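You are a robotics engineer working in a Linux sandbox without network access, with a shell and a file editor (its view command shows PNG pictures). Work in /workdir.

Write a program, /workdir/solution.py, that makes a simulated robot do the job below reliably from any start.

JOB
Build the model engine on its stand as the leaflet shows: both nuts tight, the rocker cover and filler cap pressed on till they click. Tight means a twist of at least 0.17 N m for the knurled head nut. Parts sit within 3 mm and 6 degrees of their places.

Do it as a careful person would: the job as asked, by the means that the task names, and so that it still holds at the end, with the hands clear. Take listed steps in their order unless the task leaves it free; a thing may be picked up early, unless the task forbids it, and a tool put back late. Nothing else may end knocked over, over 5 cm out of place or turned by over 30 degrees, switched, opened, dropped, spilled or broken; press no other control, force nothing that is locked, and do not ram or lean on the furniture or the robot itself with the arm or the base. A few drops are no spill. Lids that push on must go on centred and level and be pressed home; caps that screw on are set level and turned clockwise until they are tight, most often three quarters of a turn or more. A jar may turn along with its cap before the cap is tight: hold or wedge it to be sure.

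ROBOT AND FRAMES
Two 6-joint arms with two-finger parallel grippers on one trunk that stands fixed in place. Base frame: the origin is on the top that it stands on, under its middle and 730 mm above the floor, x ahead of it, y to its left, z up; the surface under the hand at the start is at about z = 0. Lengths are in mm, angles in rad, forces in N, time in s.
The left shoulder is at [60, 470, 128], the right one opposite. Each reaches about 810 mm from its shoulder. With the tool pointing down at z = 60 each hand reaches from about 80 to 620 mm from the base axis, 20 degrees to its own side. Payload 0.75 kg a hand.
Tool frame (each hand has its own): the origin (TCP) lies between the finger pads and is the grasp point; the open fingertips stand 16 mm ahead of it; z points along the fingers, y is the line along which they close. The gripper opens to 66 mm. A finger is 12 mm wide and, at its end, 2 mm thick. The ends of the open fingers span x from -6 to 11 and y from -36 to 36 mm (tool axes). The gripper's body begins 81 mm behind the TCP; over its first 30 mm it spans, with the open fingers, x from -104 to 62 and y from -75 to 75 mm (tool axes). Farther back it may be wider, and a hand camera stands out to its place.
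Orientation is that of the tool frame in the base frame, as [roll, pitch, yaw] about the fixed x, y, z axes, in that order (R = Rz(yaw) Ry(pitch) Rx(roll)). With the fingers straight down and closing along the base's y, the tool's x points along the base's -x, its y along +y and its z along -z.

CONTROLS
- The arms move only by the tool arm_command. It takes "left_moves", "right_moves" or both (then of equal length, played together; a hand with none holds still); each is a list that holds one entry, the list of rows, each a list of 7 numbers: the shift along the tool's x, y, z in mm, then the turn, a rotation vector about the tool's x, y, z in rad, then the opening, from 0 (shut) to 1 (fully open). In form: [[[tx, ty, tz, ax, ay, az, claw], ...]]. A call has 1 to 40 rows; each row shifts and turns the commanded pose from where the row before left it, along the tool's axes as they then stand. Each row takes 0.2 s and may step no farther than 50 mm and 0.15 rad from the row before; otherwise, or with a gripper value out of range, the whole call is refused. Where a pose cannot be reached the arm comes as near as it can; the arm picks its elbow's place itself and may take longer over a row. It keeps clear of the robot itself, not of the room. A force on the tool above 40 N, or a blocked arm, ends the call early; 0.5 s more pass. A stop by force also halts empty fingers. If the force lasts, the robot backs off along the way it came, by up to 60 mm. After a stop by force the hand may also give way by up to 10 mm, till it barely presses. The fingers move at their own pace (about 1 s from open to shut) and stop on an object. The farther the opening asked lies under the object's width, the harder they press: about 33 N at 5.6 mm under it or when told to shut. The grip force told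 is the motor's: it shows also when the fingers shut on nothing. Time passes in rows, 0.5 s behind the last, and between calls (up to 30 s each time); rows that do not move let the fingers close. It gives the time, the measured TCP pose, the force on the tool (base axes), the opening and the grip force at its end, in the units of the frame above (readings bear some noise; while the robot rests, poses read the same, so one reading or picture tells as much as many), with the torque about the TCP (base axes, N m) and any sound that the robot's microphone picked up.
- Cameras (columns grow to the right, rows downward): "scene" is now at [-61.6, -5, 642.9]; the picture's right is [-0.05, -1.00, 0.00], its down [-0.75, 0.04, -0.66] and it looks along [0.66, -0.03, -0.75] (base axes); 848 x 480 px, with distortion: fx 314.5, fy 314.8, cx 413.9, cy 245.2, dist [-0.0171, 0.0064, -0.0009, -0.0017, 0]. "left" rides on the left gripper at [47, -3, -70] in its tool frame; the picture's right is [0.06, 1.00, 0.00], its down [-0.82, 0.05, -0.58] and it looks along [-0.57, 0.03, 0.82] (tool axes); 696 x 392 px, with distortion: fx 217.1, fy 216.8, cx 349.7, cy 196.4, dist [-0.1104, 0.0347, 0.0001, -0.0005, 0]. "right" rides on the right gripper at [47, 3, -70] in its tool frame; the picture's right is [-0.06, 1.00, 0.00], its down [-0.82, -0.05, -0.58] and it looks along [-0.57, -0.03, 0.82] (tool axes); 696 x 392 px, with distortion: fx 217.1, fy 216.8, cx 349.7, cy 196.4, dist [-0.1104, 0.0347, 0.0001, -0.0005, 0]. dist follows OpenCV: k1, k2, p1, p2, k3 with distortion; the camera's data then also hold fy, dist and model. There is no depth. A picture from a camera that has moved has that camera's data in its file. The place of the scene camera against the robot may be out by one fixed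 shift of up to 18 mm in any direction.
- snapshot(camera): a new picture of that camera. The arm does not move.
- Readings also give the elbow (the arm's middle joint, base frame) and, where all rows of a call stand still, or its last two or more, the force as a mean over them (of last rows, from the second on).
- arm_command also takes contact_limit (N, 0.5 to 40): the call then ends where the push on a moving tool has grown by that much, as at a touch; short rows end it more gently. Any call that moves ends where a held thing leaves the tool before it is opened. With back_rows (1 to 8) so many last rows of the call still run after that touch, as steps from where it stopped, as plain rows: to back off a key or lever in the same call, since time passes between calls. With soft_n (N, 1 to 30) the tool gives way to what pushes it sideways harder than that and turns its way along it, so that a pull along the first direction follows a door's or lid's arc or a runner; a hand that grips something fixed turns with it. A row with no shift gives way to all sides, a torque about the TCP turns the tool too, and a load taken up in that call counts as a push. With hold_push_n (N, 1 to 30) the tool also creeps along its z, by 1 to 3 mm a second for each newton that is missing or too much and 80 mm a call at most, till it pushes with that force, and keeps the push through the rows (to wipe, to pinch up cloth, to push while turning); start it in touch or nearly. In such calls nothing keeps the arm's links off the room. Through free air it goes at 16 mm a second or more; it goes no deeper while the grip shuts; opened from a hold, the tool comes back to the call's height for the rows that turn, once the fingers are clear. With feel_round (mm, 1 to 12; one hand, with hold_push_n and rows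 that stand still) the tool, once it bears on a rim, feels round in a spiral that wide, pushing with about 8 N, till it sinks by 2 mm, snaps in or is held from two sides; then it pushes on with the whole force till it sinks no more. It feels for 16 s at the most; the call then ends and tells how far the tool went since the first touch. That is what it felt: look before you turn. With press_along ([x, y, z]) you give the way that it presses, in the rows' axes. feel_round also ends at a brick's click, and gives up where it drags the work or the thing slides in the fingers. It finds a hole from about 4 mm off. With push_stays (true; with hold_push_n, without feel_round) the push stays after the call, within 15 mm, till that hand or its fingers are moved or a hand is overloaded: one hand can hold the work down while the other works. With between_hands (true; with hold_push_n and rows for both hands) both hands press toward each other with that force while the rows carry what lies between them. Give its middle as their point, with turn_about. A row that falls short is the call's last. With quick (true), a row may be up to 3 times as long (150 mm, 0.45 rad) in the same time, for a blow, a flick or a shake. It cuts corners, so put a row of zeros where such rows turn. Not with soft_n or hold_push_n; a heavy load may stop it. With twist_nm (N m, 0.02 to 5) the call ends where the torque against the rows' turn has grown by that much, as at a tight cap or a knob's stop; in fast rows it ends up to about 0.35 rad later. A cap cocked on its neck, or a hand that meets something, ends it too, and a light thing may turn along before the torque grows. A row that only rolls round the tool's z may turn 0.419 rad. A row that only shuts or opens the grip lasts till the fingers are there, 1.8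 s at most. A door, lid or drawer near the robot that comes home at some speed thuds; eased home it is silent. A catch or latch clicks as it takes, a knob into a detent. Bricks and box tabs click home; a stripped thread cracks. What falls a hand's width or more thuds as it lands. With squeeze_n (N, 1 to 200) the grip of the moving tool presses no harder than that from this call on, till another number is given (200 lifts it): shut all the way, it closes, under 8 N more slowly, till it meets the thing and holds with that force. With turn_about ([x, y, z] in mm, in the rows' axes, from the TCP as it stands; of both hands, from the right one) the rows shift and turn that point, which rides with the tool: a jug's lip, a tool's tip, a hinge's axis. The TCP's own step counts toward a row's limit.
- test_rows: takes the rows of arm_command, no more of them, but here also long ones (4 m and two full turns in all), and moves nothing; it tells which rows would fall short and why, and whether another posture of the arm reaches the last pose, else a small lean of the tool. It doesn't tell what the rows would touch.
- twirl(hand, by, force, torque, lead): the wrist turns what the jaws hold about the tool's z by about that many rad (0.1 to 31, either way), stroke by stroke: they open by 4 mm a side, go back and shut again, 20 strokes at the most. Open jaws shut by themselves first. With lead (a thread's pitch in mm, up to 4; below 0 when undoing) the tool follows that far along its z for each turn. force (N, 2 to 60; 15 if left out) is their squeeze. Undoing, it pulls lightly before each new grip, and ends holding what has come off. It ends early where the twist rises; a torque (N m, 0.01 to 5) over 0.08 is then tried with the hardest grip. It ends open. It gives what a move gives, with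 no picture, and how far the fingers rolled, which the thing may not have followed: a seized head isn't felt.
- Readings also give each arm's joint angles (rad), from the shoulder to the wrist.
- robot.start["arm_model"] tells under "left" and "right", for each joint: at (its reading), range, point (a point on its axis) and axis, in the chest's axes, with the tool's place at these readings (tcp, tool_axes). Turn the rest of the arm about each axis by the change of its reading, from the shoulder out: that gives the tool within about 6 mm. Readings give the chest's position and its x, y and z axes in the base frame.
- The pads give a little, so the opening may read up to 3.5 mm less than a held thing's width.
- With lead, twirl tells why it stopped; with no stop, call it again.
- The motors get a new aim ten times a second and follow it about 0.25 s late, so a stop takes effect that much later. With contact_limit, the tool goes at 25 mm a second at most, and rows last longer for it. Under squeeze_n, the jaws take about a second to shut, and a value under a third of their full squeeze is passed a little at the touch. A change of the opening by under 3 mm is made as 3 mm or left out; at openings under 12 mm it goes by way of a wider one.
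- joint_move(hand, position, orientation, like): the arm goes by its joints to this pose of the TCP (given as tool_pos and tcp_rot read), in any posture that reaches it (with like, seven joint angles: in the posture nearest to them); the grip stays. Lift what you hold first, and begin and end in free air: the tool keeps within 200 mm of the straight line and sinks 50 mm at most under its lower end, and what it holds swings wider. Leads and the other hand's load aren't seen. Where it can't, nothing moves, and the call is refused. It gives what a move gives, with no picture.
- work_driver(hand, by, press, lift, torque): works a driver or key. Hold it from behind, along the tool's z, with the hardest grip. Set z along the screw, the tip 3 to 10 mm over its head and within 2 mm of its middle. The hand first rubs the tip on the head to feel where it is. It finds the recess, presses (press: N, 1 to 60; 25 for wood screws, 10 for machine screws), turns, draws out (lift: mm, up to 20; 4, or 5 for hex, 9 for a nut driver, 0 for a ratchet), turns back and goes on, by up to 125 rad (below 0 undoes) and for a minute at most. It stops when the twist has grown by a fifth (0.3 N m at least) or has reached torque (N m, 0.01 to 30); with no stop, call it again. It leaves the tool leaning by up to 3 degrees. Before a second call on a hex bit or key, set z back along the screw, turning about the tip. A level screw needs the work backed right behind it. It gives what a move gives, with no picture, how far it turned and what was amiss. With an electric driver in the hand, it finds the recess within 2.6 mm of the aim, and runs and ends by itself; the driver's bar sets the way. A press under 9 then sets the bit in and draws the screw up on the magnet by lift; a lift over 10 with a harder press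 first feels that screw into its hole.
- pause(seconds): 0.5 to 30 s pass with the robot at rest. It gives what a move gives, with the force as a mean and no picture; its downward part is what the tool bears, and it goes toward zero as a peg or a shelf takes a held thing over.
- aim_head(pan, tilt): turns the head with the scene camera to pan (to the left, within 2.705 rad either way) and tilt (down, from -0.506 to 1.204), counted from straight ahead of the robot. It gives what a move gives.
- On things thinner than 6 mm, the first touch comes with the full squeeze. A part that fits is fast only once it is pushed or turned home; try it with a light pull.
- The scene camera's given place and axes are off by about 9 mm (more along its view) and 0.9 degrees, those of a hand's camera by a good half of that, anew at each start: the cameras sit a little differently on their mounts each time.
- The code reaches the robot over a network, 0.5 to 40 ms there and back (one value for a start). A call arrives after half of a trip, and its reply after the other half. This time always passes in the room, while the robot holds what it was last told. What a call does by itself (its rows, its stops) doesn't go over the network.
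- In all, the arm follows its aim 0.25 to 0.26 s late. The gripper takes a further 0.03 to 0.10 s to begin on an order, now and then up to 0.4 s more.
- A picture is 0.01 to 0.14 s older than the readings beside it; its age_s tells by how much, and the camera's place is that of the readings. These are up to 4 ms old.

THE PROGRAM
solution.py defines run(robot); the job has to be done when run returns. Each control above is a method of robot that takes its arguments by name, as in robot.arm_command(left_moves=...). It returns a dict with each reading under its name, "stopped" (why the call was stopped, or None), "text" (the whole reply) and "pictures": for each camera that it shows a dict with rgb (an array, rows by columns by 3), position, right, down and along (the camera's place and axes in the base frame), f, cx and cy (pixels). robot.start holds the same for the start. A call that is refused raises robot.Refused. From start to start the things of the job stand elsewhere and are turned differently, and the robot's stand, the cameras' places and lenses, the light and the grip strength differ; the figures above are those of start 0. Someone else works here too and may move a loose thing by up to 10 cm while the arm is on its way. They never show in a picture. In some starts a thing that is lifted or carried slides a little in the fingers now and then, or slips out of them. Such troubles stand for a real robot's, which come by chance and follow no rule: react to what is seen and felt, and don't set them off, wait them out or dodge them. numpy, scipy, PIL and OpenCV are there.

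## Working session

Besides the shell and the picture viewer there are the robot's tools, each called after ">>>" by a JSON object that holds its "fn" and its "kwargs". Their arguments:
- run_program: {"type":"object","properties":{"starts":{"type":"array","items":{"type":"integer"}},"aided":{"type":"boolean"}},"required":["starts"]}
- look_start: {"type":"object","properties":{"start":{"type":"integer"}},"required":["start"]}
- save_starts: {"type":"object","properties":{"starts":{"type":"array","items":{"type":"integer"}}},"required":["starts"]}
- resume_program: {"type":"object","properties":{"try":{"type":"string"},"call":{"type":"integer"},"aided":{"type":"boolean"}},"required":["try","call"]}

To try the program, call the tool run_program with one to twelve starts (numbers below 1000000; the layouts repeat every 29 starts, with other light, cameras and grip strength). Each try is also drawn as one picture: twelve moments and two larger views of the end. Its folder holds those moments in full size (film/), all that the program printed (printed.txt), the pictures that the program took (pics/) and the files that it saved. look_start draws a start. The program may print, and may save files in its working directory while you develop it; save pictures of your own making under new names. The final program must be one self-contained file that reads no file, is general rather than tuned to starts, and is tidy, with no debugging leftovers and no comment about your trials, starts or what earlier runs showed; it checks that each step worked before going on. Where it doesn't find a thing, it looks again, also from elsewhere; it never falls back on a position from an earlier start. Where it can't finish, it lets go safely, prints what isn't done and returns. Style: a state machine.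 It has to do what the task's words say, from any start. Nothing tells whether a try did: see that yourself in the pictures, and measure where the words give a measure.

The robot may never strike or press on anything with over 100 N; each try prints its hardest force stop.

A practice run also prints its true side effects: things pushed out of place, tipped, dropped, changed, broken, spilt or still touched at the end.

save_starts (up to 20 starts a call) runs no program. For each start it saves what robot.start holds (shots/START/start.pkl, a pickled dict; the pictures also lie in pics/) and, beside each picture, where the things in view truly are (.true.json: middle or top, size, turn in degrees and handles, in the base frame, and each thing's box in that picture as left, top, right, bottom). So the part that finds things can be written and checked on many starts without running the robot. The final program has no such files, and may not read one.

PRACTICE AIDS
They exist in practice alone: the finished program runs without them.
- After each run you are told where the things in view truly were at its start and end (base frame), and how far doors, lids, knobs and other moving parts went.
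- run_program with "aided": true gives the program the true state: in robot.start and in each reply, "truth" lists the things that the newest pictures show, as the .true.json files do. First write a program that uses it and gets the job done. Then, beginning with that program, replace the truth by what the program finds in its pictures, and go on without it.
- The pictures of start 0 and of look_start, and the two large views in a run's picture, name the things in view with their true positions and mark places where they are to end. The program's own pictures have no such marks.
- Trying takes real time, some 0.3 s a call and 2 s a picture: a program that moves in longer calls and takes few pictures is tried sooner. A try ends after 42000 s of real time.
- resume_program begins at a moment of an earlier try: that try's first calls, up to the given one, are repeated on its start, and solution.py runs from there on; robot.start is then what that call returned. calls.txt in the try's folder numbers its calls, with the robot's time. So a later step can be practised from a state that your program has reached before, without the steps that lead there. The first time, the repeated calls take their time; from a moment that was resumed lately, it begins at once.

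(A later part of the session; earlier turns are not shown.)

View /workdir/pics/a.png

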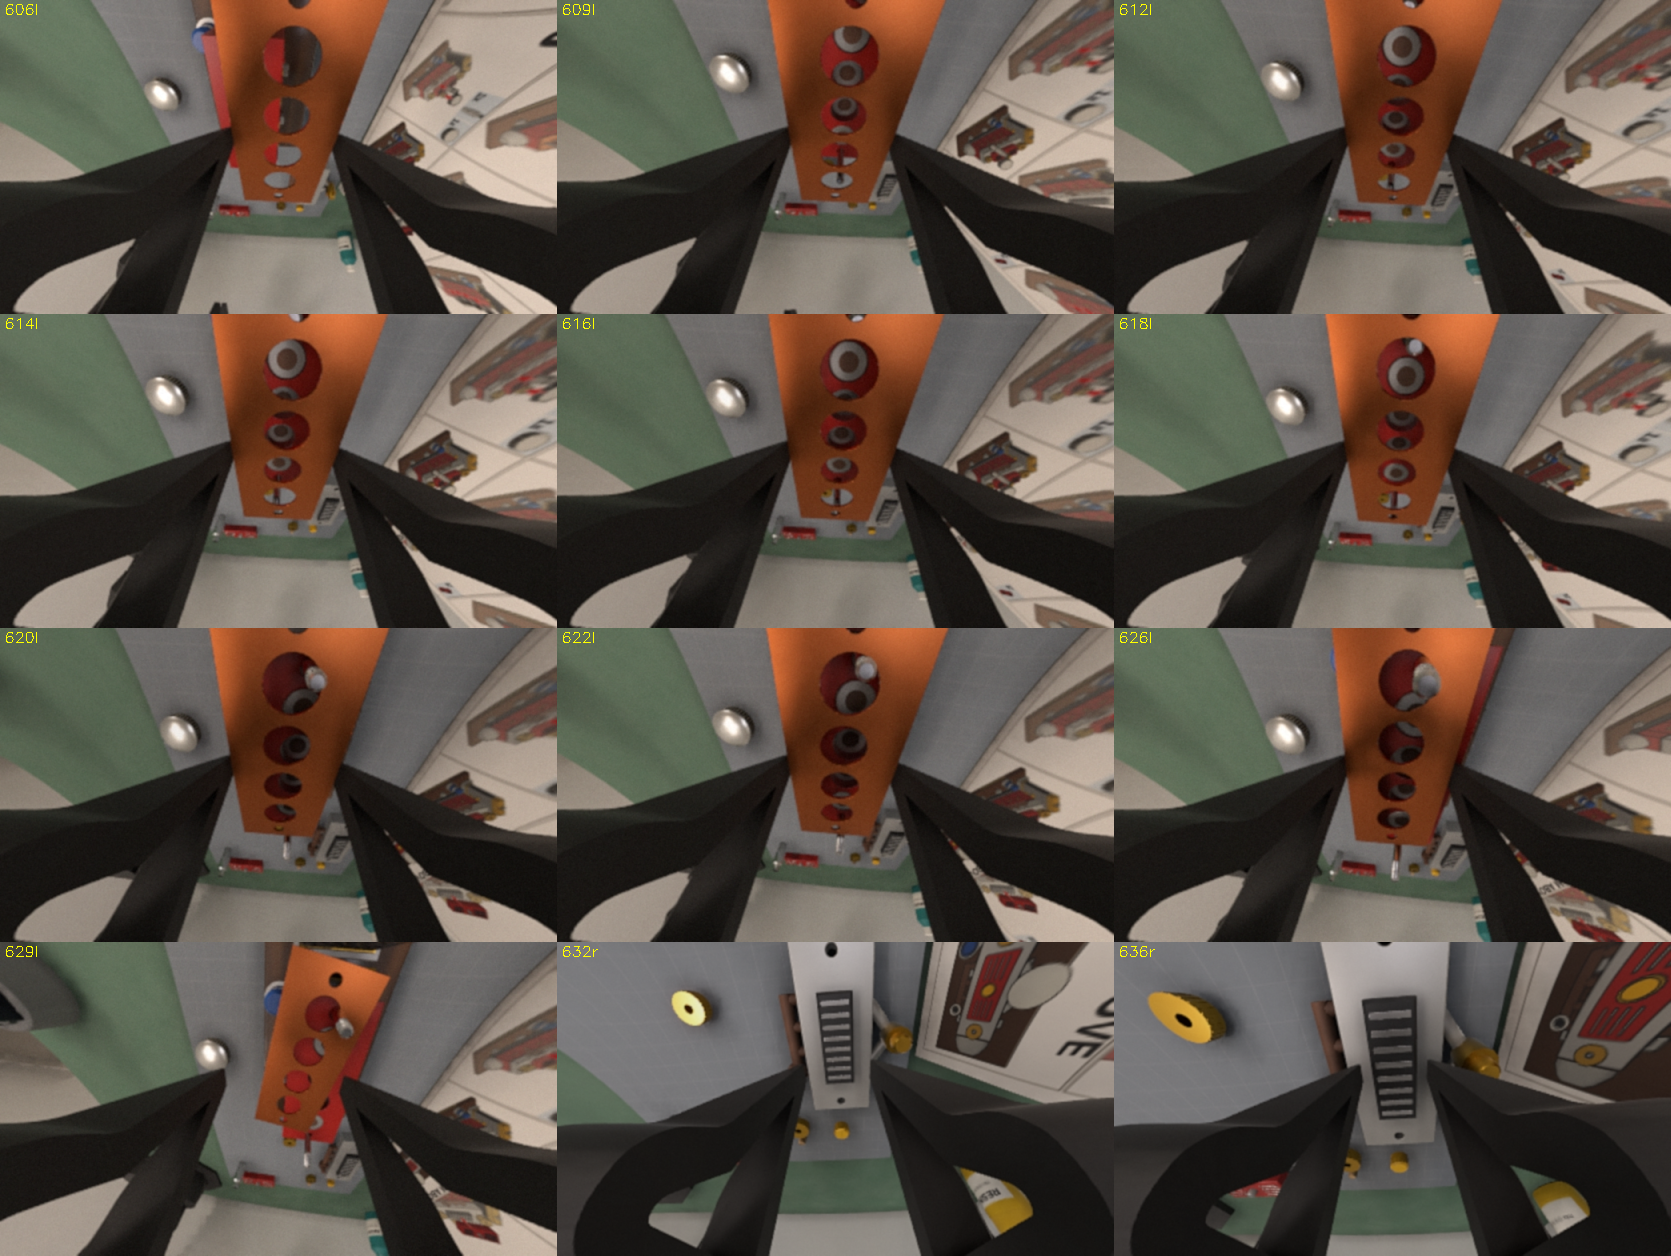

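```bash
cd /workdir && cat src/h_world.py src/f_picture.py
```

```text
from g_arm import *
# ----------------------------------------------------------------------------
# The world: where the parts are believed to be, kept up to date by looking
# ----------------------------------------------------------------------------


NUDGED, SHIFTED = spread((3, 3, 0.3), (0.2, 0.2, 2)), spread((30, 30, 0.5), (0.3, 0.3, 10))
ROLLED = spread((4, 4, 1), (1, 1, 4))


class Part(Frame):
    need = 0.4  # the share of its edges that has to agree with a picture

    def __init__(self, belief, kind):
        super().__init__(belief)
        self.kind, self.name = kind, kind.name
        self.found = self.mounted = False
        self.oversize = Oversize(belief, 0.25 / np.ptp(kind.shape.rows[:, :3], axis=0).max())

    def seen_from(self, camera):
        """The pose at which its shape should show, and its twist for a change of each state."""
        relative, slope = self.belief.between(camera, self)
        nearer = inverse(relative)[:3, 3] - self.kind.height / 2 * Z
        slope[:3, self.oversize.slots] += nearer[:, None]
        return relative @ pose(self.oversize.share * nearer), slope

    def seat_at(self, spot, sigma):
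        self.put(self.parent, self.kind.most_like(spot, self.local), sigma)
        self.mounted = True

    @property
    def shape(self):
        return self.mounted and self.kind.sunk or self.kind.shape_at(self.world)

    @property
    def middle(self):
        return apply(self.world, self.kind.height / 2 * Z)

    @property
    def level(self):
        """The axes in which it has leeway: level ones while it rests on the table."""
        return pose(self.kind.height / 2 * Z, self.world[:3, :3].T) if self.parent is GROUND else np.eye(4)

    @property
    def held(self):
        return isinstance(self.parent, TrueTool)


class View:
    """A picture with the camera that took it."""

    def __init__(self, world, camera, data):
        self.world, self.camera, self.picture = world, camera, Picture(data)
        self.fits = {}
        into = inverse(camera.world)
        for arm in world.arms:
            tool = into @ arm.tool.world
            pieces = [apply(tool, finger_points(arm.width, side)) for side in (-1, 1)]
            if arm.camera is not camera:
                pieces += [apply(tool, corners) for corners in PALM.pieces()]
                joints = apply(into, arm.linkage.chain(arm.motors)[1])
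                pieces += [(joints[i:i + 2, None] + lattice(*[(-28, 28)] * 3)).reshape(-1, 3) for i in (1, 2)]
            for corners in pieces:
                self.picture.paint(self.picture.blocked, corners, 4)

    def others(self, part):
        into = inverse(self.camera.world)
        open_host = part.parent if part and part.kind.sunk else None
        return [(other.shape, into @ other.world, 1.0) for other in self.world.present()
                if other not in (part, open_host)]

    def match(self, part, leeway=None):
        """Fits a part where it is believed to be, with more leeway if it may have moved."""
        relative, slope = part.seen_from(self.camera)
        loose = adjoint(part.level) * (0 if leeway is None else leeway)
        doubt = slope @ part.belief.cover @ slope.T + loose @ loose.T
        return best_fit(self.picture, part.shape, relative, doubt, self.others(part))

    def vouched_for(self, part):
        """Whether a large part that is mounted on it shows clearly where it should."""
        fits = (self.match(other) for other in self.world.present() if other.parent is part and other.kind.spans_studs)
        return any(fit.count > 50 and fit.share > 0.7 and fit.surprise < 3 for fit in fits)

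    def shows(self, part):
        return part in self.fits and self.fits[part].good

    def track(self, part, leeway=None, need=0.0):
        """Takes in where a part shows, and tells whether it did."""
        fit, moved = self.match(part), False
        if leeway is not None and fit.count >= Fit.FEWEST and (fit.share < 0.7 or fit.surprise > 4):
            loose = self.match(part, leeway)
            if loose.share > (1.0 if fit.surprise > 4.5 else 1.15) * fit.share and not self.vouched_for(part):
                fit, moved = loose, True
        self.fits[part] = fit
        fit.good = bool(fit.share > max(need, part.need) + 0.1 * (fit.surprise > 4.5))
        if not fit.good:
            return False
        belief = self.world.belief
        if moved:
            part.loosen(leeway, part.level)
        if fit.surprise > 4.5:
            belief.cover[part.slots, part.slots] += np.outer(fit.shift, fit.shift) / 4
            self.camera.loosen(spread(0.05, 0.03))
            self.camera.parent.relax()
        belief.update(part.seen_from(self.camera)[1], fit.weight, fit.pull)
        return True


class World:
    def __init__(self, robot):
        self.robot, self.belief = robot, Belief()
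        self.arms = [Arm(robot, side, self.belief) for side in ('left', 'right')]
        self.scene, self.whites = Frame(self.belief), {}
        self.board, self.leaflet, self.stand = (Part(self.belief, kind) for kind in (BOARD, LEAFLET, STAND))
        self.parts = [Part(self.belief, kind) for kind in KINDS for _ in kind.seats]
        for arm in self.arms:
            self.check_mount(arm, robot.start['pictures'][arm.side])

    def present(self):
        return [part for part in [self.stand] + self.parts if part.found or part.mounted]

    def named(self, name):
        return next(part for part in [self.stand] + self.parts if part.name == name)

    def check_mount(self, arm, data):
        """Learns how a hand camera really sits from where its own fingers show."""
        relative, slope = self.belief.between(arm.camera, arm.tool)
        fit = best_fit(Picture(data), fingers_shape(arm.width), relative, slope @ self.belief.cover @ slope.T, ())
        if fit.share > 0.6:
            self.belief.update(slope, fit.weight, fit.pull)
        return fit.share > 0.6

    def view(self, arm=None):
        name = arm.side if arm else 'scene'
        data = self.robot.snapshot(camera=name)['pictures'][name]
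        if arm:
            arm.stands_at(camera_pose(data) @ inverse(arm.mount))
        return View(self, arm.camera if arm else self.scene, data)

    def look(self, arm, *focus):
        """Takes a picture, and takes in the parts in focus, each with its leeway, and then the large ones nearby."""
        view = self.view(arm)
        for part, leeway in focus:
            view.track(part, leeway)
        for part in self.present():
            near = arm is None or length(part.middle - view.camera.world[:3, 3]) < 300
            if near and part.kind.ways != ROUND and not part.held and part not in view.fits:
                view.track(part, None, 0.5)
        return view

    def floor_at(self, place):
        return BOARD_TOP * (np.abs(apply(inverse(self.board.world), place)[..., :2]) < BOARD_HALF).all(-1)

    def edge_near(self, place):
        """The way out over the board's nearest edge, and how far beyond it a place lies."""
        local = apply(inverse(self.board.world), place)[:2]
        beyond = np.abs(local) - BOARD_HALF
        return self.board.world[:3, beyond.argmax()] * np.sign(local[beyond.argmax()]), beyond.max()
from e_belief import *
# ----------------------------------------------------------------------------
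# Pictures, and fitting a shape to one
# ----------------------------------------------------------------------------


def sample(image, pixels, how=cv2.INTER_LINEAR):
    return cv2.remap(image, np.asarray(pixels, np.float32), None, how, borderMode=cv2.BORDER_REPLICATE)


def contrast(change, inks):
    """How strongly a change of colour goes the way of each ink."""
    return np.where(inks == ANY, 0.8 * np.sqrt(np.einsum('...c,...c', change, change)),
                    1.7 * np.einsum('...c,...c', change, INKS[inks].astype(np.float32)))


class Picture:
    def __init__(self, data):
        self.rgb = cv2.GaussianBlur(np.asarray(data['rgb'], np.float32), (0, 0), 0.6)
        self.focal = np.array([data['f'], data.get('fy', data['f'])])
        self.middle = np.array([data['cx'], data['cy']])
        self.dist = np.array(data.get('dist', np.zeros(5)), float)
        self.size = np.array(self.rgb.shape[1::-1])
        self.blocked = np.zeros(self.rgb.shape[:2], np.uint8)
        self.slopes = {}

    def project(self, points):
        x, y = (np.clip(points[..., i] / np.maximum(points[..., 2], 1e-3), -4, 4) for i in (0, 1))
        k1, k2, p1, p2, k3 = self.dist
        r = x * x + y * y
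        radial = 1 + r * (k1 + r * (k2 + r * k3))
        return np.stack([x * radial + 2 * p1 * x * y + p2 * (r + 2 * x * x),
                         y * radial + 2 * p2 * x * y + p1 * (r + 2 * y * y)], -1) * self.focal + self.middle

    def rays(self, pixels):
        flat = (np.reshape(pixels, (-1, 1, 2)) - self.middle) / self.focal
        flat = cv2.undistortPointsIter(flat, np.eye(3), self.dist, None, None, (cv2.TERM_CRITERIA_COUNT, 30, 0))
        return np.c_[flat[:, 0], np.ones(len(flat))]

    def shows(self, points):
        """Which points of the camera's frame are in the picture and not behind the robot."""
        pixels = self.project(points)
        inside = (points[..., 2] > 10) & (pixels > 4).all(-1) & (pixels < self.size - 5).all(-1)
        column, row = pixels[inside].round().astype(int).T
        inside[inside] = self.blocked[row, column] == 0
        return inside

    def paint(self, mask, corners, grow=0):
        """Marks where a convex piece shows."""
        corners = corners[corners[:, 2] > 1]
        if len(corners) > 2:
            hull = cv2.convexHull((8 * np.clip(self.project(corners), -3000, 3000)).round().astype(np.int32))
            cv2.fillConvexPoly(mask, hull, 1, shift=3)
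            if grow:
                cv2.polylines(mask, [hull], True, 1, 2 * grow, shift=3)

    def slope(self, blur):
        if blur not in self.slopes:
            soft = cv2.GaussianBlur(np.sqrt(self.rgb), (0, 0), blur)
            self.slopes[blur] = [cv2.Sobel(soft, -1, 1 - i, i, scale=np.hypot(blur, 1) / 8) for i in (0, 1)]
        return self.slopes[blur]

    def edge_offsets(self, pixels, normals, inks, reach):
        """How far along each normal the likeliest edge lies, and how clear it is (0 to 1)."""
        steps = np.arange(-2 * np.ceil(reach + 1), 2 * np.ceil(reach + 1) + 1) / 2
        track = pixels[:, None] + normals[:, None] * steps[:, None]
        aside = normals[:, None, ::-1] * (1, -1)
        colour = sum(sample(self.rgb, track + k * aside, cv2.INTER_CUBIC) for k in (-1, 0, 1)) / 3
        fall = np.maximum(contrast(colour[:, :-2] - colour[:, 2:], inks[:, None]), 0)
        before, at, after = fall[:, :-2], fall[:, 1:-1], fall[:, 2:]
        merit = np.sqrt(at) * np.exp(-0.5 * (steps[2:-2] / reach) ** 2) * ((at > before) & (at >= after))
        best = np.arange(len(pixels)), merit.argmax(1)
        between = (before - after)[best] / np.minimum((before - 2 * at + after)[best], -1e-6) / 4
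        clear = np.clip((at[best] - 3) / (3 + 0.07 * colour.mean((1, 2))), 0, 1) * (merit[best] > 0)
        return steps[2:-2][best[1]] + np.clip(between, -0.5, 0.5), clear


class Outline:
    """A shape's visible edge points in a picture, and how they move with a twist of the shape."""

    def __init__(self, picture, shape, relative, others):
        eye = inverse(relative)[:3, 3]
        points, shown = shape.edges(eye)
        shown[shown] = ~shape.hides(points[shown] + unit(eye - points[shown]), eye, -0.7)
        self.facing = shown.sum()
        shown &= picture.shows(apply(relative, points))
        for other, placed, grow in others:
            into = inverse(placed)
            shown[shown] = ~other.hides(apply(into @ relative, points[shown] + 2 * unit(eye - points[shown])),
                                        into[:3, 3], grow)
        self.picture, self.points, self.rows = picture, points[shown], shape.rows[shown]
        self.inks = self.rows[:, 13].astype(int)
        self.place(relative)

    def place(self, relative):
        seen = apply(relative, self.points)
        self.pixels = self.picture.project(seen)
        shift = (self.picture.project(seen + 0.01 * relative[:3, :3].T[:, None]) - self.pixels).transpose(1, 2, 0) * 100
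        self.motion = np.concatenate([shift, cross(self.points[:, None], shift)], 2)
        self.normals = unit(np.einsum('nij,nj->ni', shift, self.rows[:, 3:6]))[:, ::-1] * (-1, 1)
        self.scale = self.picture.focal[0] / length(seen)

    def scores(self, pixels, pick, blur):
        """How well the picked points lie on edges of their kind, for many sets of pixels."""
        gx, gy = (sample(g, pixels) for g in self.picture.slope(blur))
        nx, ny = self.normals[pick].astype(np.float32).T[..., None]
        askew = gx * ny - gy * nx
        along = contrast(-gx * nx - gy * ny, self.inks[pick]) - 0.7 * np.sqrt(np.einsum('...c,...c', askew, askew))
        return np.clip(along / 0.8, 0, 1).mean(1)


def widened(doubt):
    return 1.5 * doubt + np.diag(spread(0.6, 0.4) ** 2)


class Fit:
    """A shape drawn onto the edges of a picture from a first guess, and held back by a prior."""

    FEWEST = 14
    good = False

    def __init__(self, picture, shape, prior, doubt, guess, others, reaches):
        self.relative, self.share, self.count, self.surprise = guess, 0.0, 0, 0.0
        stiffness = np.linalg.inv(widened(doubt))
        for turn, reach in enumerate(reaches):
            if turn % 2 == 0:
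                self.outline = outline = Outline(picture, shape, self.relative, others)
                self.count = len(outline.points)
                if self.count < self.FEWEST:
                    return
                edge = np.unique(outline.rows[:, 14], return_inverse=True)[1]
                noise = 0.3 ** 2 + np.bincount(edge)[edge] / 3 * (0.2 ** 2 + (0.1 * outline.scale) ** 2)
            outline.place(self.relative)
            offsets, clear = picture.edge_offsets(outline.pixels, outline.normals, outline.inks, reach)
            slope = np.einsum('ni,nij->nj', outline.normals, outline.motion)
            drift, step = twist_of(inverse(prior) @ self.relative), np.zeros(6)
            for tolerance in reach * np.array([1.0, 0.6, 0.5]):
                trust = clear / (1 + ((offsets - slope @ step) / tolerance) ** 2) ** 2 / noise
                self.weight, pull = slope.T @ (slope * trust[:, None]), slope.T @ (trust * offsets)
                step = np.linalg.solve(self.weight + stiffness, pull - stiffness @ drift)
            self.relative = self.relative @ nudge(step)
        self.shift = twist_of(inverse(prior) @ self.relative)
        self.pull = (self.weight + stiffness) @ self.shift
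        self.hits = clear * np.exp(-0.5 * ((offsets - slope @ step) / (0.55 + 0.1 * outline.scale)) ** 2)
        self.share = self.hits.mean()
        self.allow_for_flaws()
        change = np.linalg.solve(np.eye(6) + self.weight @ doubt, self.pull)
        self.surprise = np.sqrt(max(change @ doubt @ change, 0))

    def allow_for_flaws(self):
        """No shape is exact, so its pose is trusted only so far, and less where few of its edges agree."""
        middle = self.outline.points.mean(0)
        size = np.sqrt(((self.outline.points - middle) ** 2).sum(1).mean())
        slip = (0.05 + 0.1 / self.outline.scale.mean()) / max(self.share, 0.1)
        view = inverse(self.relative)[:3, 3] - middle
        root = adjoint(pose(middle)) @ np.c_[np.diag([1, 1, 1] + [2 / size] * 3), np.r_[0.7 * view / size, NIL]] * slip
        damping = np.linalg.inv(np.eye(6) + self.weight @ root @ root.T)
        self.weight, self.pull = damping @ self.weight, damping @ self.pull


def best_fit(picture, shape, prior, doubt, others):
    """Tries a grid of poses over all that the prior allows, and refines the best few."""
    outline = Outline(picture, shape, prior, others)
    count = len(outline.points)
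    if count < Fit.FEWEST:
        return Fit(picture, shape, prior, doubt, prior, others, (1.5,))
    sizes, axes = np.linalg.eigh(widened(doubt))
    root = axes * np.sqrt(np.maximum(sizes, 0))
    _, sway, modes = np.linalg.svd(outline.motion.reshape(-1, 6) @ root / np.sqrt(count), full_matrices=False)
    if sway[0] < 1.3:
        return Fit(picture, shape, prior, doubt, prior, others, (3, 2, 1.5))
    step = 1.5
    while np.prod(2 * np.round(2.7 * sway / step) + 1) > 6000:
        step *= 1.15
    levels = [np.arange(-n, n + 1) * step for n in np.round(2.7 * sway / step)]
    grid = lattice(*levels)
    grid = grid[length(grid / (sway + 1e-9)) < 3.4]
    twists = grid / (sway + 1e-9) @ modes @ root.T
    pick = np.unique(np.linspace(0, count - 1, 110).astype(int))
    moved = outline.points[pick] @ Rotation.from_rotvec(twists[:, 3:]).as_matrix().transpose(0, 2, 1)
    scores = outline.scores(picture.project(apply(prior, moved + twists[:, None, :3])), pick, max(1, round(step / 2.5)))
    scores -= 0.003 * length(grid / (sway + 1e-9)) ** 2
    fits, top = [], scores.max()
    while not fits or (len(fits) < 3 and scores.max() > max(0.75 * top, 0)):
        best = scores.argmax()
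        fits.append(Fit(picture, shape, prior, doubt, prior @ nudge(twists[best]), others,
                        (step + 2, step + 1, 3, 2, 1.5)))
        scores[length(grid - grid[best]) < 2.1 * step] = -1
    return max(fits, key=lambda fit: fit.share * min(1, fit.count / (0.7 * count)) - 0.003 * fit.surprise ** 2)
```

```bash
cd /workdir && cat src/e_belief.py src/g_arm.py src/d_linkage.py; cat runs/043_start211/pics/004_scene.json | head -c 600; ls runs/043_start211/pics | sed -n 20,24p; cat runs/043_start211/pics/$(ls runs/043_start211/pics | sed -n 21p)
```

```text
from d_linkage import *
# ----------------------------------------------------------------------------
# Belief: one Kalman filter over the arms' errors, the cameras' mounts and the parts
# ----------------------------------------------------------------------------

STATES = 192


def spread(shift, turn):
    """Standard deviations of a twist from mm and degrees, each one number or three."""
    return np.r_[np.broadcast_to(shift, 3), np.broadcast_to(turn, 3) * DEG]


class Belief:
    def __init__(self):
        self.cover = np.zeros((STATES, STATES))
        self.members = []

    def enrol(self, member, count):
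        first = self.members[-1].slots.stop if self.members else 0
        self.members.append(member)
        return slice(first, first + count)

    def forget(self, slots, sigma):
        self.cover[slots] = self.cover[:, slots] = 0
        self.cover[slots, slots] = np.diag(np.square(sigma))

    def between(self, outer, inner):
        """The pose of one frame in another, and its twist for a change of each state."""
        (a, da), (b, db) = outer.locate(), inner.locate()
        relative = inverse(a) @ b
        return relative, db - adjoint(inverse(relative)) @ da

    def doubt(self, outer, inner):
        slope = self.between(outer, inner)[1]
        return slope @ self.cover @ slope.T

    def update(self, slope, weight, pull):
        """Takes in a measurement of slope @ state, given as its weight and weight @ innovation."""
        gain = self.cover @ slope.T @ np.linalg.inv(np.eye(len(pull)) + weight @ slope @ self.cover @ slope.T)
        change = gain @ pull
        self.cover -= gain @ weight @ (slope @ self.cover)
        self.cover = (self.cover + self.cover.T) / 2
        for member in self.members:
            member.correct(change[member.slots])


class Ground:
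    world = np.eye(4)

    def locate(self):
        return self.world, np.zeros((6, STATES))

    def relax(self):
        pass


GROUND = Ground()


class Frame:
    """An uncertain pose that rides on another frame."""

    def __init__(self, belief, parent=GROUND, local=np.eye(4), sigma=np.zeros(6)):
        self.belief, self.slots = belief, belief.enrol(self, 6)
        self.put(parent, local, sigma)

    def put(self, parent, local, sigma):
        self.parent, self.local = parent, local
        self.belief.forget(self.slots, sigma)

    def correct(self, change):
        self.local = self.local @ nudge(change)

    @property
    def world(self):
        return self.parent.world @ self.local

    def locate(self):
        outer, slope = self.parent.locate()
        slope = adjoint(inverse(self.local)) @ slope
        slope[:, self.slots] += np.eye(6)
        return outer @ self.local, slope

    def hand_to(self, parent):
        self.local, slope = self.belief.between(parent, self)
        self.parent = parent
        carry = np.eye(STATES)
        carry[self.slots] = slope
        self.belief.cover = carry @ self.belief.cover @ carry.T

    def loosen(self, sigma, about=np.eye(4)):
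        """Allows for a move since it was last seen, along and about the axes of a pose in its own frame."""
        root = adjoint(about) * sigma
        self.belief.cover[self.slots, self.slots] += root @ root.T

    def pin(self, outer, relative, sigma, about=np.eye(4)):
        """Takes in that it stands at a pose in another frame, to within sigma."""
        now, slope = self.belief.between(outer, self)
        weight = np.diag(1 / np.square(sigma))
        self.belief.update(adjoint(inverse(about)) @ slope, weight,
                           weight @ twist_of(inverse(now @ about) @ relative @ about))


class Oversize:
    """By what share a part looks larger than its shape, and so nearer than it is."""

    def __init__(self, belief, sigma):
        self.belief, self.slots, self.sigma, self.share = belief, belief.enrol(self, 1), sigma, 0.0
        self.loosen()

    def loosen(self, by=1.0):
        self.belief.cover[self.slots, self.slots] += (by * self.sigma) ** 2

    def correct(self, change):
        self.share += change[0]


class TrueTool:
    """Where the fingers really are: the motors' angles plus fixed offsets, sag under gravity and play."""

    OFFSET = np.array([1.2, 1.2, 1.5, 2.5, 2.5, 2.5]) * DEG
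    SAG = np.array([0, 0.3, 0.4, 1.0, 1.0, 0]) * DEG
    PLAY = np.array([0.05, 0.05, 0.07, 0.2, 0.2, 0.12]) * DEG

    def __init__(self, belief, linkage):
        self.belief, self.linkage = belief, linkage
        self.base = Frame(belief, sigma=spread(0.7, 0.1))
        self.slots = belief.enrol(self, 18)
        self.errors, self.motors = np.zeros((3, 6)), np.zeros(6)
        belief.forget(self.slots, np.r_[self.OFFSET, self.SAG, self.PLAY])

    def correct(self, change):
        self.errors += change.reshape(3, 6)

    def moved_to(self, motors):
        if np.abs(motors - self.motors).max() > 1e-6:
            self.motors, self.errors[2] = motors, 0
            self.belief.forget(slice(self.slots.stop - 6, self.slots.stop), self.PLAY)

    def relax(self):
        """Lets the errors be learnt afresh to some degree."""
        self.belief.cover[self.slots, self.slots] += np.diag(np.r_[0.1 * self.OFFSET, 0.1 * self.SAG, self.PLAY] ** 2)

    def error_at(self, q):
        return self.errors[0] + self.errors[1] * self.linkage.levers(q) + self.errors[2]

    def world_at(self, motors):
        return self.base.world @ self.linkage.tool(motors + self.error_at(motors))

    @property
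    def world(self):
        return self.world_at(self.motors)

    def locate(self):
        q = self.motors + self.error_at(self.motors)
        tool, jacobian = self.linkage.tool(q), self.linkage.jacobian(q)
        base, slope = self.base.locate()
        slope = adjoint(inverse(tool)) @ slope
        slope[:, self.slots] = np.hstack([jacobian, jacobian * self.linkage.levers(self.motors), jacobian])
        return base @ tool, slope

    def motors_for(self, world):
        """The motor angles that truly put the tool at a pose."""
        q = self.linkage.angles(inverse(self.base.world) @ world)
        return q - self.error_at(q - self.errors[0])
from f_picture import *
# ----------------------------------------------------------------------------
# One arm: moving it in spite of friction, and what it feels
# ----------------------------------------------------------------------------


def camera_pose(data):
    axes = Rotation.from_matrix(np.array([data['right'], data['down'], data['along']]).T).as_matrix()
    return pose(data['position'], axes)


class Stopped(Exception):
    """A move ended early, or did not get where it should."""


class Arm:
    STIFFNESS = np.array([70, 250, 215, 80, 75, 12]) * 1e3
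    BAND, BAND_PER_LEVER = np.array([3, 4, 7, 3, 1.5, 4.5]) / 1e3, np.array([0, 6, 0, 0, 0, 0]) / 1e3
    DROOP_PER_LEVER = np.array([0, -11, -11, 0, 0, 0]) / 1e3
    LEAST_RUN = np.array([8, 0, 0, 12, 12, 16]) / 1e3
    WRIST_REACH, ELBOW_ASIDE, TOUCH = 601.0, 545.0, 6.0
    MAST, MAST_ASIDE = np.array([-60.0, 0.0]), 95.0
    WIGGLE, WIGGLE_FORCE = 1.2, 1.2
    CREEP = 0.2  # how far the hand drifts outward in a step down

    def __init__(self, robot, side, belief):
        start = robot.start
        self.robot, self.side = robot, side
        self.linkage = Linkage(start['arm_model'][side], np.array(start['chest position']))
        self.tool = TrueTool(belief, self.linkage)
        self.heard = ''
        self.read(start)
        self.mount = inverse(self.reading) @ camera_pose(start['pictures'][side])
        self.camera = Frame(belief, self.tool, self.mount, spread((3, 3, 7), 0.35))
        self.aim, self.aim_known = self.motors, False
        self.bias, self.rows_run = np.zeros(6), 0
        self.opening, self.calibrated = WIDEST, False

    def read(self, reply):
        self.reply = reply
        self.stands_at(pose(reply[self.side + '_tool_pos'],
                            Rotation.from_euler('xyz', reply[self.side + '_tcp_rot']).as_matrix()))
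        self.width = reply[self.side + '_width']
        self.force, self.moment = (np.array(reply[self.side + name]) for name in ('_wrist_force', '_moment'))
        self.heard += str(reply.get('heard') or '')

    def stands_at(self, reading):
        self.reading, self.motors = reading, self.linkage.angles(reading)
        self.tool.moved_to(self.motors)

    def strain(self, world):
        """How near a pose lies to the arm's limits: 0 when easy, over 1 when out of reach."""
        q = self.tool.motors_for(world)
        wrist = apply(world, -self.linkage.links[2] * Z)
        stretch = length(wrist - self.linkage.shoulder)
        to_mast = length(np.linspace(self.linkage.shoulder, wrist, 25)[:, :2] - self.MAST).min()
        elbow = self.linkage.shoulder[1] + self.linkage.links[0] * np.sin(q[1]) * np.sin(q[0])
        room = ((self.WRIST_REACH - stretch) / 25, (self.ELBOW_ASIDE + elbow) / 30, (to_mast - self.MAST_ASIDE) / 30,
                (2.75 - q[2]) / 0.3, (2.0 - abs(q[3])) / 0.5, (2.15 - q[4]) / 0.05, (q[4] - 0.2) / 0.3,
                (2.95 - abs(q[5])) / 0.4)
        return max(0.0, 1 - min(room))

    def may_go(self, world):
        """Asks the robot about a pose near the arm's foot or the camera's mast, as it keeps clear of them by itself."""
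        points = apply(world, hand_points(WIDEST))
        to_foot, to_mast = self.linkage.shoulder * (1, 1, 0.1) - points, points * (-1, -1, 0)
        to_body = min(np.vstack([to_foot[length(to_foot).argmin()], to_mast[length(to_mast).argmin()]]), key=length)
        if length(to_body) > 150 or length(to_foot).min() < 105:
            return length(to_body) > 150
        goal = self.tool.motors_for(pose(4 * unit(to_body)) @ world)
        way = [self.linkage.tool(q) for q in np.linspace(self.aim, goal, 10)]
        verdict = self.test(way)
        return 'the other arm' in verdict or not re.search(rf'short: row [\d, ]*{len(way) - 1} ', verdict)

    def has_room(self):
        """Whether the arm is free all round: where it is not, a move by its joints would take another posture."""
        way = [pose(14 * side) @ self.reading for side in (NIL, X, -X, Y, -Y, -Z)]
        return 'would meet' not in self.test(way) and self.motors[4] < 2.14

    def test(self, way):
        return self.robot.test_rows(**{self.side + '_moves': [self.rows_along(way)]})['text']

    def rows_along(self, way):
        return [twist_of(inverse(a) @ b).tolist() + [self.claw] for a, b in zip(way, way[1:])]

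    def friction(self, q):
        """The middle and half the width of the band in which the aim may lead a joint without moving it."""
        levers = self.linkage.levers(q)
        return self.bias + self.DROOP_PER_LEVER * levers, self.BAND + self.BAND_PER_LEVER * np.abs(levers)

    def take_aim(self, aim):
        """Sets the aim outright, as a stop moves it and the reckoning of it drifts over many rows."""
        tool = self.linkage.tool(aim)
        try:
            self.read(self.robot.joint_move(hand=self.side, position=tool[:3, 3].tolist(),
                                            orientation=Rotation.from_matrix(tool[:3, :3]).as_euler('xyz').tolist()))
        except self.robot.Refused:
            return
        self.aim_known, self.bias, self.rows_run = not self.reply['stopped'], np.zeros(6), 0
        self.aim = aim if self.aim_known else self.motors

    @property
    def claw(self):
        return float(np.clip(self.opening / WIDEST, 0, 1))

    def play(self, rows, **how):
        """Runs rows, and tells why they were stopped."""
        self.rows_run += len(rows)
        for first in range(0, len(rows), 40):
            self.read(self.robot.arm_command(**{self.side + '_moves': [rows[first:first + 40]]}, **how))
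            if self.reply['stopped']:
                self.aim, self.aim_known = self.motors, False
                break
        return self.reply['stopped']

    def rows_to(self, aims):
        rows = []
        for aim in aims:
            a, b = self.linkage.tool(self.aim), self.linkage.tool(aim)
            step = twist_of(inverse(a) @ b)
            count = int(max(length(step[:3]) / 48, length(step[3:]) / 0.145)) + 1
            rows += self.rows_along([blend(a, b, i / count) for i in range(count + 1)])
            self.aim = aim
        return rows

    def send(self, aims, still=0):
        if self.play(self.rows_to(aims + aims[-1:] * still)):
            raise Stopped(self.reply['stopped'])

    def aims_for(self, way):
        """Aims that lead each joint along a way of motor angles by as much as its friction takes."""
        if not self.aim_known and self.has_room():
            self.take_aim(self.motors + self.friction(self.motors)[0] - self.bias)
        lead, last, aims = 0, self.motors, []
        for q in way:
            middle, band = self.friction(q)
            lead, last = np.clip(lead + (q - last) / 0.0015, -1, 1), q
            aims.append(q + middle + lead * band)
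        return aims

    def follow(self, way, still=0):
        """Moves through free air, and learns from where the joints come to rest."""
        before = way[-2] if len(way) > 1 else self.motors
        self.send(self.aims_for(way), still)
        if length(self.linkage.tool(way[-1])[:3, 3] - self.reading[:3, 3]) > 18:
            self.aim, self.aim_known = self.motors, False
            raise Stopped('the arm fell short')
        if self.force[2] > self.TOUCH:
            return
        middle, band = self.friction(self.motors)
        lead = self.aim - self.motors - middle
        moved = np.abs(way[-1] - before) > 0.002
        self.bias += np.where(moved, 0.6 * (lead - band * np.sign(way[-1] - before)), lead - np.clip(lead, -band, band))
        self.bias = np.clip(self.bias, -0.035, 0.035)
        if self.rows_run > 300 and np.abs(self.bias).max() > 0.016:
            self.aim_known = False

    def straight_way(self, goal, stride):
        here = self.tool.world
        step = twist_of(inverse(here) @ goal)
        count = int(max(length(step[:3]) / stride, length(step[3:]) / 0.1) * 1.5) + 1
        return [self.tool.motors_for(blend(here, goal, s))
                for s in np.sin(np.linspace(0, np.pi / 2, count + 1)[1:]) ** 2]

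    def go(self, goal, stride=25.0, still=0):
        self.follow(self.straight_way(goal, stride), still)

    def come_down(self, goal):
        """Comes to a pose afresh from above, each joint from the same side, as friction allows no small step."""
        q = self.tool.motors_for(goal)
        away = self.tool.motors_for(pose(11 * Z) @ goal) - q
        away += np.where(away < -0.004, -1, 1) * np.maximum(self.LEAST_RUN - np.abs(away), 0)
        self.follow([q + share * away for share in (1, 1, 1, 0.65, 0.3, 0)])

    def settle(self, goal):
        """Comes down to a pose, and tells by how much it has missed it."""
        self.come_down(goal)
        if (self.tool.world - goal)[2, 3] > 1.7:
            self.push(goal)
        return (self.tool.world - goal)[:3, 3]

    def lead_for(self, force, point):
        """By how much the aim has to lead the joints for a force at a point of the tool."""
        force = self.tool.world[:3, :3].T @ force
        return self.linkage.jacobian(self.motors).T @ np.r_[force, cross(point, force)] / self.STIFFNESS

    def push(self, goal, force=NIL, point=NIL):
        """Goes towards a pose as far as it can, with a force to spare."""
        self.send([aim + self.lead_for(force, point) for aim in self.aims_for(self.straight_way(goal, 6))], 1)

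    def wiggle(self, shift, point):
        """Pushes on by a short shift, and on the way presses a point of the tool lightly to each side in turn."""
        sides = np.vstack([ring(8)[np.arange(8) * 3 % 8], NIL])
        way = [self.tool.motors_for(pose(self.WIGGLE * side + share * shift) @ self.tool.world)
               for side, share in zip(sides, np.linspace(0.4, 1, len(sides)))]
        aims = [aim + self.lead_for(self.WIGGLE_FORCE * side, point) for aim, side in zip(self.aims_for(way), sides)]
        self.send(list(np.repeat(aims, 2, axis=0)))

    def jaws(self, opening, squeeze=200):
        """Lets the arm go slack, and then moves the fingers."""
        rows = self.rows_to(self.aims_for([self.motors]))
        self.opening = opening
        if self.play(rows + [[0.0] * 6 + [self.claw]], squeeze_n=squeeze):
            raise Stopped(self.reply['stopped'])

    def roll(self, angle, pace=0.41, **how):
        """Turns the hand about its own axis to an angle of the last joint, and tells why it was stopped."""
        self.aims_for([])
        by = float(angle - self.aim[5])
        count = int(abs(by) / pace) + 1
        self.aim = np.r_[self.aim[:5], angle]
        return self.play([[0.0] * 5 + [by / count, self.claw]] * count, **how)
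from c_kit import *
# ----------------------------------------------------------------------------
# Arm kinematics
# ----------------------------------------------------------------------------

FLANGE = rot(-90 * DEG * Y) @ DOWN


class Linkage:
    """Waist, shoulder, elbow and a roll-pitch-roll wrist; all angles are zero with the arm straight up."""

    def __init__(self, model, chest):
        points = np.array(model['point']) + chest
        self.shoulder = points[1]
        self.links = length(np.diff([points[1], points[3], points[5], model['tcp'] + chest], axis=0))

    def chain(self, q):
        """The tool's pose, and a point on each joint's axis with that axis."""
        waist = rot(q[0] * Z)
        fore = waist @ rot((q[1] + q[2] - np.pi / 2) * Y)
        rolled = fore @ rot(q[3] * X)
        hand = rolled @ rot(q[4] * Y) @ rot(q[5] * X)
        elbow = self.shoulder + self.links[0] * waist @ (np.sin(q[1]), 0, np.cos(q[1]))
        wrist = elbow + self.links[1] * fore[:, 0]
        tool = pose(wrist + self.links[2] * hand[:, 0], hand @ FLANGE)
        return (tool, np.array([self.shoulder, self.shoulder, elbow, wrist, wrist, wrist]),
                np.array([Z, waist[:, 1], waist[:, 1], fore[:, 0], rolled[:, 1], hand[:, 0]]))

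    def tool(self, q):
        return self.chain(q)[0]

    def jacobian(self, q):
        """The tool's twist in its own frame for a turn of each joint."""
        tool, points, axes = self.chain(q)
        return np.hstack([cross(axes, tool[:3, 3] - points) @ tool[:3, :3], axes @ tool[:3, :3]]).T

    def levers(self, q):
        """The hand's lever for gravity about each joint, in units of the forearm's length."""
        tool, points, axes = self.chain(q)
        return (cross(apply(tool, -110 * Z) - points, -Z) * axes).sum(1) / self.links[1]

    def angles(self, tool):
        """The joint angles for a pose; the elbow is straight where it is out of reach."""
        upper, fore, hand = self.links
        wrist = apply(tool, -hand * Z) - self.shoulder
        elbow = np.arccos(np.clip((wrist @ wrist - upper ** 2 - fore ** 2) / (2 * upper * fore), -1, 1))
        shoulder = (np.arctan2(length(wrist[:2]), wrist[2])
                    - np.arctan2(fore * np.sin(elbow), upper + fore * np.cos(elbow)))
        m = (rot(bearing(wrist) * Z) @ rot((shoulder + elbow - np.pi / 2) * Y)).T @ tool[:3, :3] @ FLANGE.T
        return np.array([bearing(wrist), shoulder, elbow, np.arctan2(m[1, 0], -m[2, 0]),
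                         np.arccos(np.clip(m[0, 0], -1, 1)), np.arctan2(m[0, 1], m[0, 2])])
{"position": [-73.6, -0.0, 628.9], "right": [0.0003, -1.0, 0.0], "down": [-0.8413, -0.0002, -0.5405], "along": [0.5405, 0.0001, -0.8413], "f": 343.4, "cx": 413.9, "cy": 245.2, "fy": 343.7, "dist": [-0.0171, 0.0064, -0.0009, -0.0017, 0], "model": "radial", "age_s": 0.034}018_left.png
022_right.json
022_right.png
025_right.json
025_right.png
{"position": [434.9, -215.6, 219.6], "right": [0.7053, 0.7089, -0.0032], "down": [0.5827, -0.5771, 0.5723], "along": [0.4038, -0.4055, -0.8201], "f": 217.1, "cx": 349.7, "cy": 196.4, "fy": 216.8, "dist": [-0.1104, 0.0347, 0.0001, -0.0005, 0], "model": "radial", "age_s": 0.042}
```

```bash
cd /workdir && cat dev/lg.sh; for r in 041_start124 041_start121 041_start139; do echo $r; awk '/INSERT gasket/{f=1} /PICK head/{f=0} f' runs/$r/log.txt | cut -c1-200; done
```

```text
#!/bin/bash
# lg.sh RUN FROMCALL [TOCALL] [v]: log lines between calls (without look lines unless v)
awk -v a=$2 -v b=${3:-99999} -v v=$4 'match($0,/\[[0-9]+\]/){n=substr($0,RSTART+1,RLENGTH-2)+0} n>=a&&n<=b&&(v!=""||$0!~/\] look/)' /workdir/runs/$1/log.txt | sed 's/\.0,/,/g; s/\.0\]/]/g; s/  */ /g' | cut -c1-175
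041_start124
== [567] t=589 real=1171 INSERT gasket me [396.3 166.9  55. ] z54.2 y90.5 T0.4 | true [394.0, 165.0, 55.0] [54.0, 56.0] y-90.0 T0
  [569] look l gasket:188,0.70,0.2
  [570] look s stand:243,0.80,1.2 diator:93,0.89,0.3 block:220,0.71,0.9 head:302,0.84,0.1  cover:114,0.91,0.3
  [572] look l gasket:190,0.75,0.3
  [574] look l gasket:190,0.72,0.2 block:75,0.66,0.3
  [576] look l gasket:189,0.75,0.2 block:46,0.82,0.7
  [579] look l gasket:190,0.74,0.2
  [580] look s gasket:94,0.74,0.4 stand:218,0.80,0.4 diator:93,0.89,0.2 block:197,0.63,0.6 head:302,0.83,0.2  cover:114,0.91,0.3
  [582] look l gasket:188,0.76,0.5
   align [0. 0. 0.] [-0.3 -0.3  0. ] 0.1 6.5
      sink 5.0 F0 -> 37.4 [ 0.1 -0.4 -0. ] [ 5.5 -8.7  1.9] 0.3
      sink 5.0 F0 -> 34.3 [-0.1 -0.4  0. ] [ 5.3 -8.   1. ] 0.0
      sink 5.0 F0 -> 31.2 [-0.3 -0.5  0. ] [ 5.4 -9.5  1.1] 0.1
      sink 3.0 F0 -> 30.7 [-0.4 -0.4  0. ] [ 3.8 -4.6 -0.5] 0.0
      sink 3.0 F2.5 -> 28.2 [-1.4  0.3  0. ] [-0.3  0.3 -3. ] 0.3
  [588] look l gasket:174,0.83,0.3
   thread 4.2 0.1 [-1.2  0.6  0. ]
  [590] look l gasket:175,0.83,2.9
   thread -0.5 0.5 [-1.2  0.3  0. ]
  [592] look l gasket:171,0.88,1.1 stand:18,0.81,0.3
   thread -9.6 0.3 [-0.6 -1.1  0. ]
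  [594] look l gasket:169,0.86,1.6 stand:24,0.79,0.5
   thread -15.9 0.5 [-0.4 -1.3  0. ]
== [595] t=621 real=1289 CHECK gasket me [364.3 -45.2  95.2] z94.5 y90.1 T0.2 | true [362.0, -46.0, 103.0] [100.0, 105.0] y-90.0 T2
  [597] look l stand:73,0.68,0.5 gasket:178,0.73,1.4
   share 0.73
   seated True [-0.2 -0.2  1.8  0.1  0.3 -0. ]
   seated True [-0.2 -0.2  1.8  0.1  0.3 -0. ]
== [597] t=623 real=1292 CHOOSE head 
041_start121
== [482] t=576 real=1124 INSERT gasket me [389.2 164.1  54.1] z53.4 y90.0 T0.3 | true [390.0, 165.0, 54.0] [53.0, 55.0] y-90.0 T0
  [484] look l gasket:211,0.81,0.6  cover:95,0.93,0.4
  [485] look s stand:42,0.78,0.7 head:152,0.80,0.1  cover:63,0.93,0.5
  [487] look l gasket:211,0.83,0.2 diator:22,0.86,0.0  cover:98,0.82,0.3
  [489] look l gasket:211,0.81,0.3 stand:22,0.75,0.2 diator:47,0.85,2.1 block:66,0.74,2.5
  [491] look l gasket:211,0.78,0.2 stand:22,0.69,0.2 block:22,0.98,0.5  cover:95,0.61,1.0
  [494] look l gasket:211,0.84,0.1  cover:99,0.92,0.2
  [495] look s stand:29,0.75,0.3 head:250,0.84,0.1  cover:59,0.97,0.5
  [497] look l gasket:211,0.81,0.1  cover:96,0.92,0.2
   align [0. 0. 0.] [ 0.3 -0.1  0. ] 0.2 5.9
      sink 5.0 F0 -> 36.7 [ 0.6 -0.6  0. ] [ 1.  -9.9  0.9] 0.4
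      sink 5.0 F0 -> 36.1 [ 0.4 -0.9  0. ] [ 1.3 -4.8  0.3] 0.3
      sink 5.0 F2.5 -> 36.1 [ 0.4 -0.9  0. ] [-1.9  7.1  7.8] 0.3
  [501] look l gasket:211,0.83,0.3 stand:24,0.78,0.1  cover:98,0.92,0.9
   thread 11.4 0.0 [ 0.5 -1.2  0. ]
  [502] look l gasket:211,0.82,0.1 stand:25,0.76,0.1  cover:98,0.92,0.2
   rim 0.9 [ 0.6 -1.2  0. ] -> 0.6 [ 0.7 -1.1  0. ] 0.2
  [505] look l gasket:211,0.81,0.4 stand:25,0.67,0.2  cover:96,0.94,0.6
  [507] look l gasket:211,0.82,0.2  cover:97,0.93,0.3
   align [-0.5  0.2  0. ] [-0.1  0.3 -0. ] 0.4 5.9
      sink 5.0 F0 -> 37.6 [-0.   0.7 -0. ] [  0.5 -10.8   1.7] 0.3
      sink 5.0 F0 -> 34.3 [-0.1  0.2 -0. ] [ 0.5 -9.3  0.8] 0.2
      sink 5.0 F0 -> 29.7 [-0.4  0.4 -0. ] [ 0.9 -9.5  0.4] 0.1
  [511] look l gasket:197,0.83,0.1 stand:27,0.71,0.3  cover:101,0.93,0.1
   thread 5.2 0.4 [-0.4  0.3 -0. ]
  [513] look l gasket:195,0.82,0.8 stand:31,0.73,0.4  cover:102,0.92,0.2
   thread 1.2 0.8 [-0.7  0.6 -0. ]
  [515] look l gasket:189,0.84,1.0 stand:36,0.75,0.3  cover:104,0.95,1.0
   thread -2.1 1.5 [-0.7  0.5 -0. ]
  [517] look l gasket:190,0.85,2.2 stand:38,0.69,0.3  cover:104,0.94,1.1
   thread -4.4 3.1 [-0.6 -0.7 -0. ]
  [520] look l gasket:187,0.84,0.3 stand:33,0.77,0.4  cover:98,0.94,0.8
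   thread -1.2 0.1 [-0.6  0.1 -0. ]
  [522] look l gasket:191,0.84,0.6 stand:39,0.74,0.4  cover:100,0.94,0.7
   thread -5.7 0.4 [-0.6  0.7 -0. ]
  [524] look l gasket:191,0.80,1.0 stand:42,0.75,0.3  cover:102,0.92,1.4
   thread -10.1 1.1 [-0.6  0.9 -0. ]
  [526] look l gasket:190,0.83,1.2 stand:47,0.72,0.5  cover:103,0.93,2.0
   thread -11.1 1.8 [-0.9  0.3 -0. ]
  [528] look l gasket:191,0.83,1.5 stand:66,0.67,0.5  cover:105,0.94,2.1
   thread -15.2 2.9 [-0.8  0.8 -0. ]
== [529] t=638 real=1387 CHECK gasket me [241.4 -75.2  93.6] z92.8 y-1.1 T0.7 | true [241.0, -74.0, 103.0] [100.0, 106.0] y179.0 T2
  [531] look l stand:144,0.74,0.5 gasket:200,0.75,1.6 diator:74,0.91,0.5  cover:93,0.86,1.1
   share 0.75
   seated True [ 0.5  0.1  1.8  0.1  0.  -0. ]
   seated True [ 0.5  0.1  1.8  0.1  0.  -0. ]
== [531] t=640 real=1390 CHOOSE head 
041_start139
== [409] t=454 real=1002 INSERT gasket me [388.4 169.2  53.7] z53.0 y90.9 T0.1 | true [391.0, 166.0, 53.0] [52.0, 54.0] y-90.0 T0
  [411] look l gasket:210,0.85,0.5
  [412] look s stand:191,0.83,1.3 diator:93,0.40,0.9! block:128,0.77,0.7 head:302,0.84,0.2  cover:120,0.82,0.5
  [416] look l gasket:210,0.86,0.3
  [418] look l gasket:210,0.89,0.4
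  [420] look l gasket:210,0.84,0.2 stand:22,0.72,0.3 block:85,0.68,0.7
  [423] look l gasket:210,0.88,0.2
  [424] look s gasket:86,0.61,1.0 stand:186,0.83,0.3 diator:93,0.43,0.4! block:97,0.83,0.5 head:302,0.84,0.1  cover:120,0.82,0.4
  [426] look l gasket:210,0.89,0.2
   align [0. 0. 0.] [ 0.2 -0.5  0. ] -0.2 6.3
      sink 5.0 F0 -> 35.9 [-0.1 -0.3  0. ] [  4.8 -10.2   2.1] 0.1
      sink 5.0 F0 -> 30.6 [-0.2 -0.1  0. ] [  5.5 -11.1   1.7] 0.1
      sink 3.0 F0 -> 26.6 [-0. -0.  0.] [  5.5 -10.7   2.5] 0.1
  [430] look l gasket:190,0.90,0.3 diator:36,0.92,0.6
   thread 2.7 0.2 [ 0.3  0.2 -0. ]
  [432] look l gasket:189,0.92,0.3 stand:60,0.64,0.4 diator:39,0.93,0.5
   thread -5.0 0.2 [-0.4  0.2  0. ]
  [434] look l gasket:192,0.91,0.2 stand:61,0.72,0.2 diator:58,0.89,1.1
   thread -10.4 0.2 [ 0.1 -0.8  0. ]
== [435] t=479 real=1089 CHECK gasket me [296.1 -23.5  95.6] z94.8 y18.4 T0.2 | true [296.0, -27.0, 108.0] [107.0, 110.0] y-163.0 T0
  [437] look l stand:112,0.74,0.5 gasket:204,0.74,1.0 diator:69,0.93,0.7
   share 0.74
   seated True [ 0.1 -0.2  2.6  0.   0.1 -0. ]
   seated True [ 0.1 -0.2  2.6  0.   0.1 -0. ]
== [437] t=481 real=1091 CHOOSE head 
```

```bash
cd /workdir && ls runs | cut -c1-3 | uniq -c | tail -22 | tr '\n' ' '; echo; for d in runs/02[4-9]_* runs/03*_* runs/04[01]_*; do [ -f $d/log.txt ] && awk -v d=$d '/^== /{s=$0} /left the tool|slipped out/{ if ($0 ~ /^Setback/) print d, substr(s,1,70), "|", substr($0,10,40)}' $d/log.txt; done | sed 's/real=[0-9]* //; s/runs.//'
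```

```text
      2 020       1 021       2 023       1 024       4 025       1 026       6 027       2 028       2 029       2 030       4 032       2 033       2 034       2 035       2 036       2 037       2 038       4 039       8 040      12 041      12 042      12 043 
030_start113 == [120] t=194 PICK radiator me [ 460.  -251.6   18.3] z4.8 y | stopped in row 6 (right hand): the held 
033_start112 == [318] t=347 INSERT gasket me [381.6 185.2  53.8] z53.1 y89 | stopped in row 4 (left hand): the held t
033_start113 == [30] t=60 PICK block me [458.1  99.3  29.9] z8.9 y86.7 T0.1 | stopped in row 6 (left hand): the held t
033_start113 == [286] t=308 INSERT gasket me [386.9 168.1  54.3] z53.5 y90 | stopped in row 4 (left hand): the held t
036_start127 == [555] t=549 INSERT gasket me [395.  162.5  54.2] z53.5 y89 | stopped in row 9 (left hand): the held t
040_start119 == [405] t=530 PICK gasket me [384.3 157.6  19.2] z18.5 y89.9 | stopped in row 6 (left hand): the held t
041_start127 == [146] t=216 PICK block me [479.6 162.2  30.5] z9.5 y89.5 T | stopped in row 6 (left hand): the held t
041_start127 == [989] t=1145 INSERT air cleaner me [ 291.1 -398.5   53.9] | stopped in row 8 (right hand): the held 
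041_start143 == [760] t=1056 INSERT head me [ 447.9 -255.3   56.4] z43.0  | stopped in row 10 (right hand): the held
041_start149 == [104] t=154 INSERT oil filter me [201.6 269.1  61.8] z44.8 | stopped in row 4 (left hand): the held t
041_start149 == [224] t=240 INSERT piston me [201.8 -85.6  57.1] z45.1 y-1 | stopped in row 7 (right hand): the held 
```

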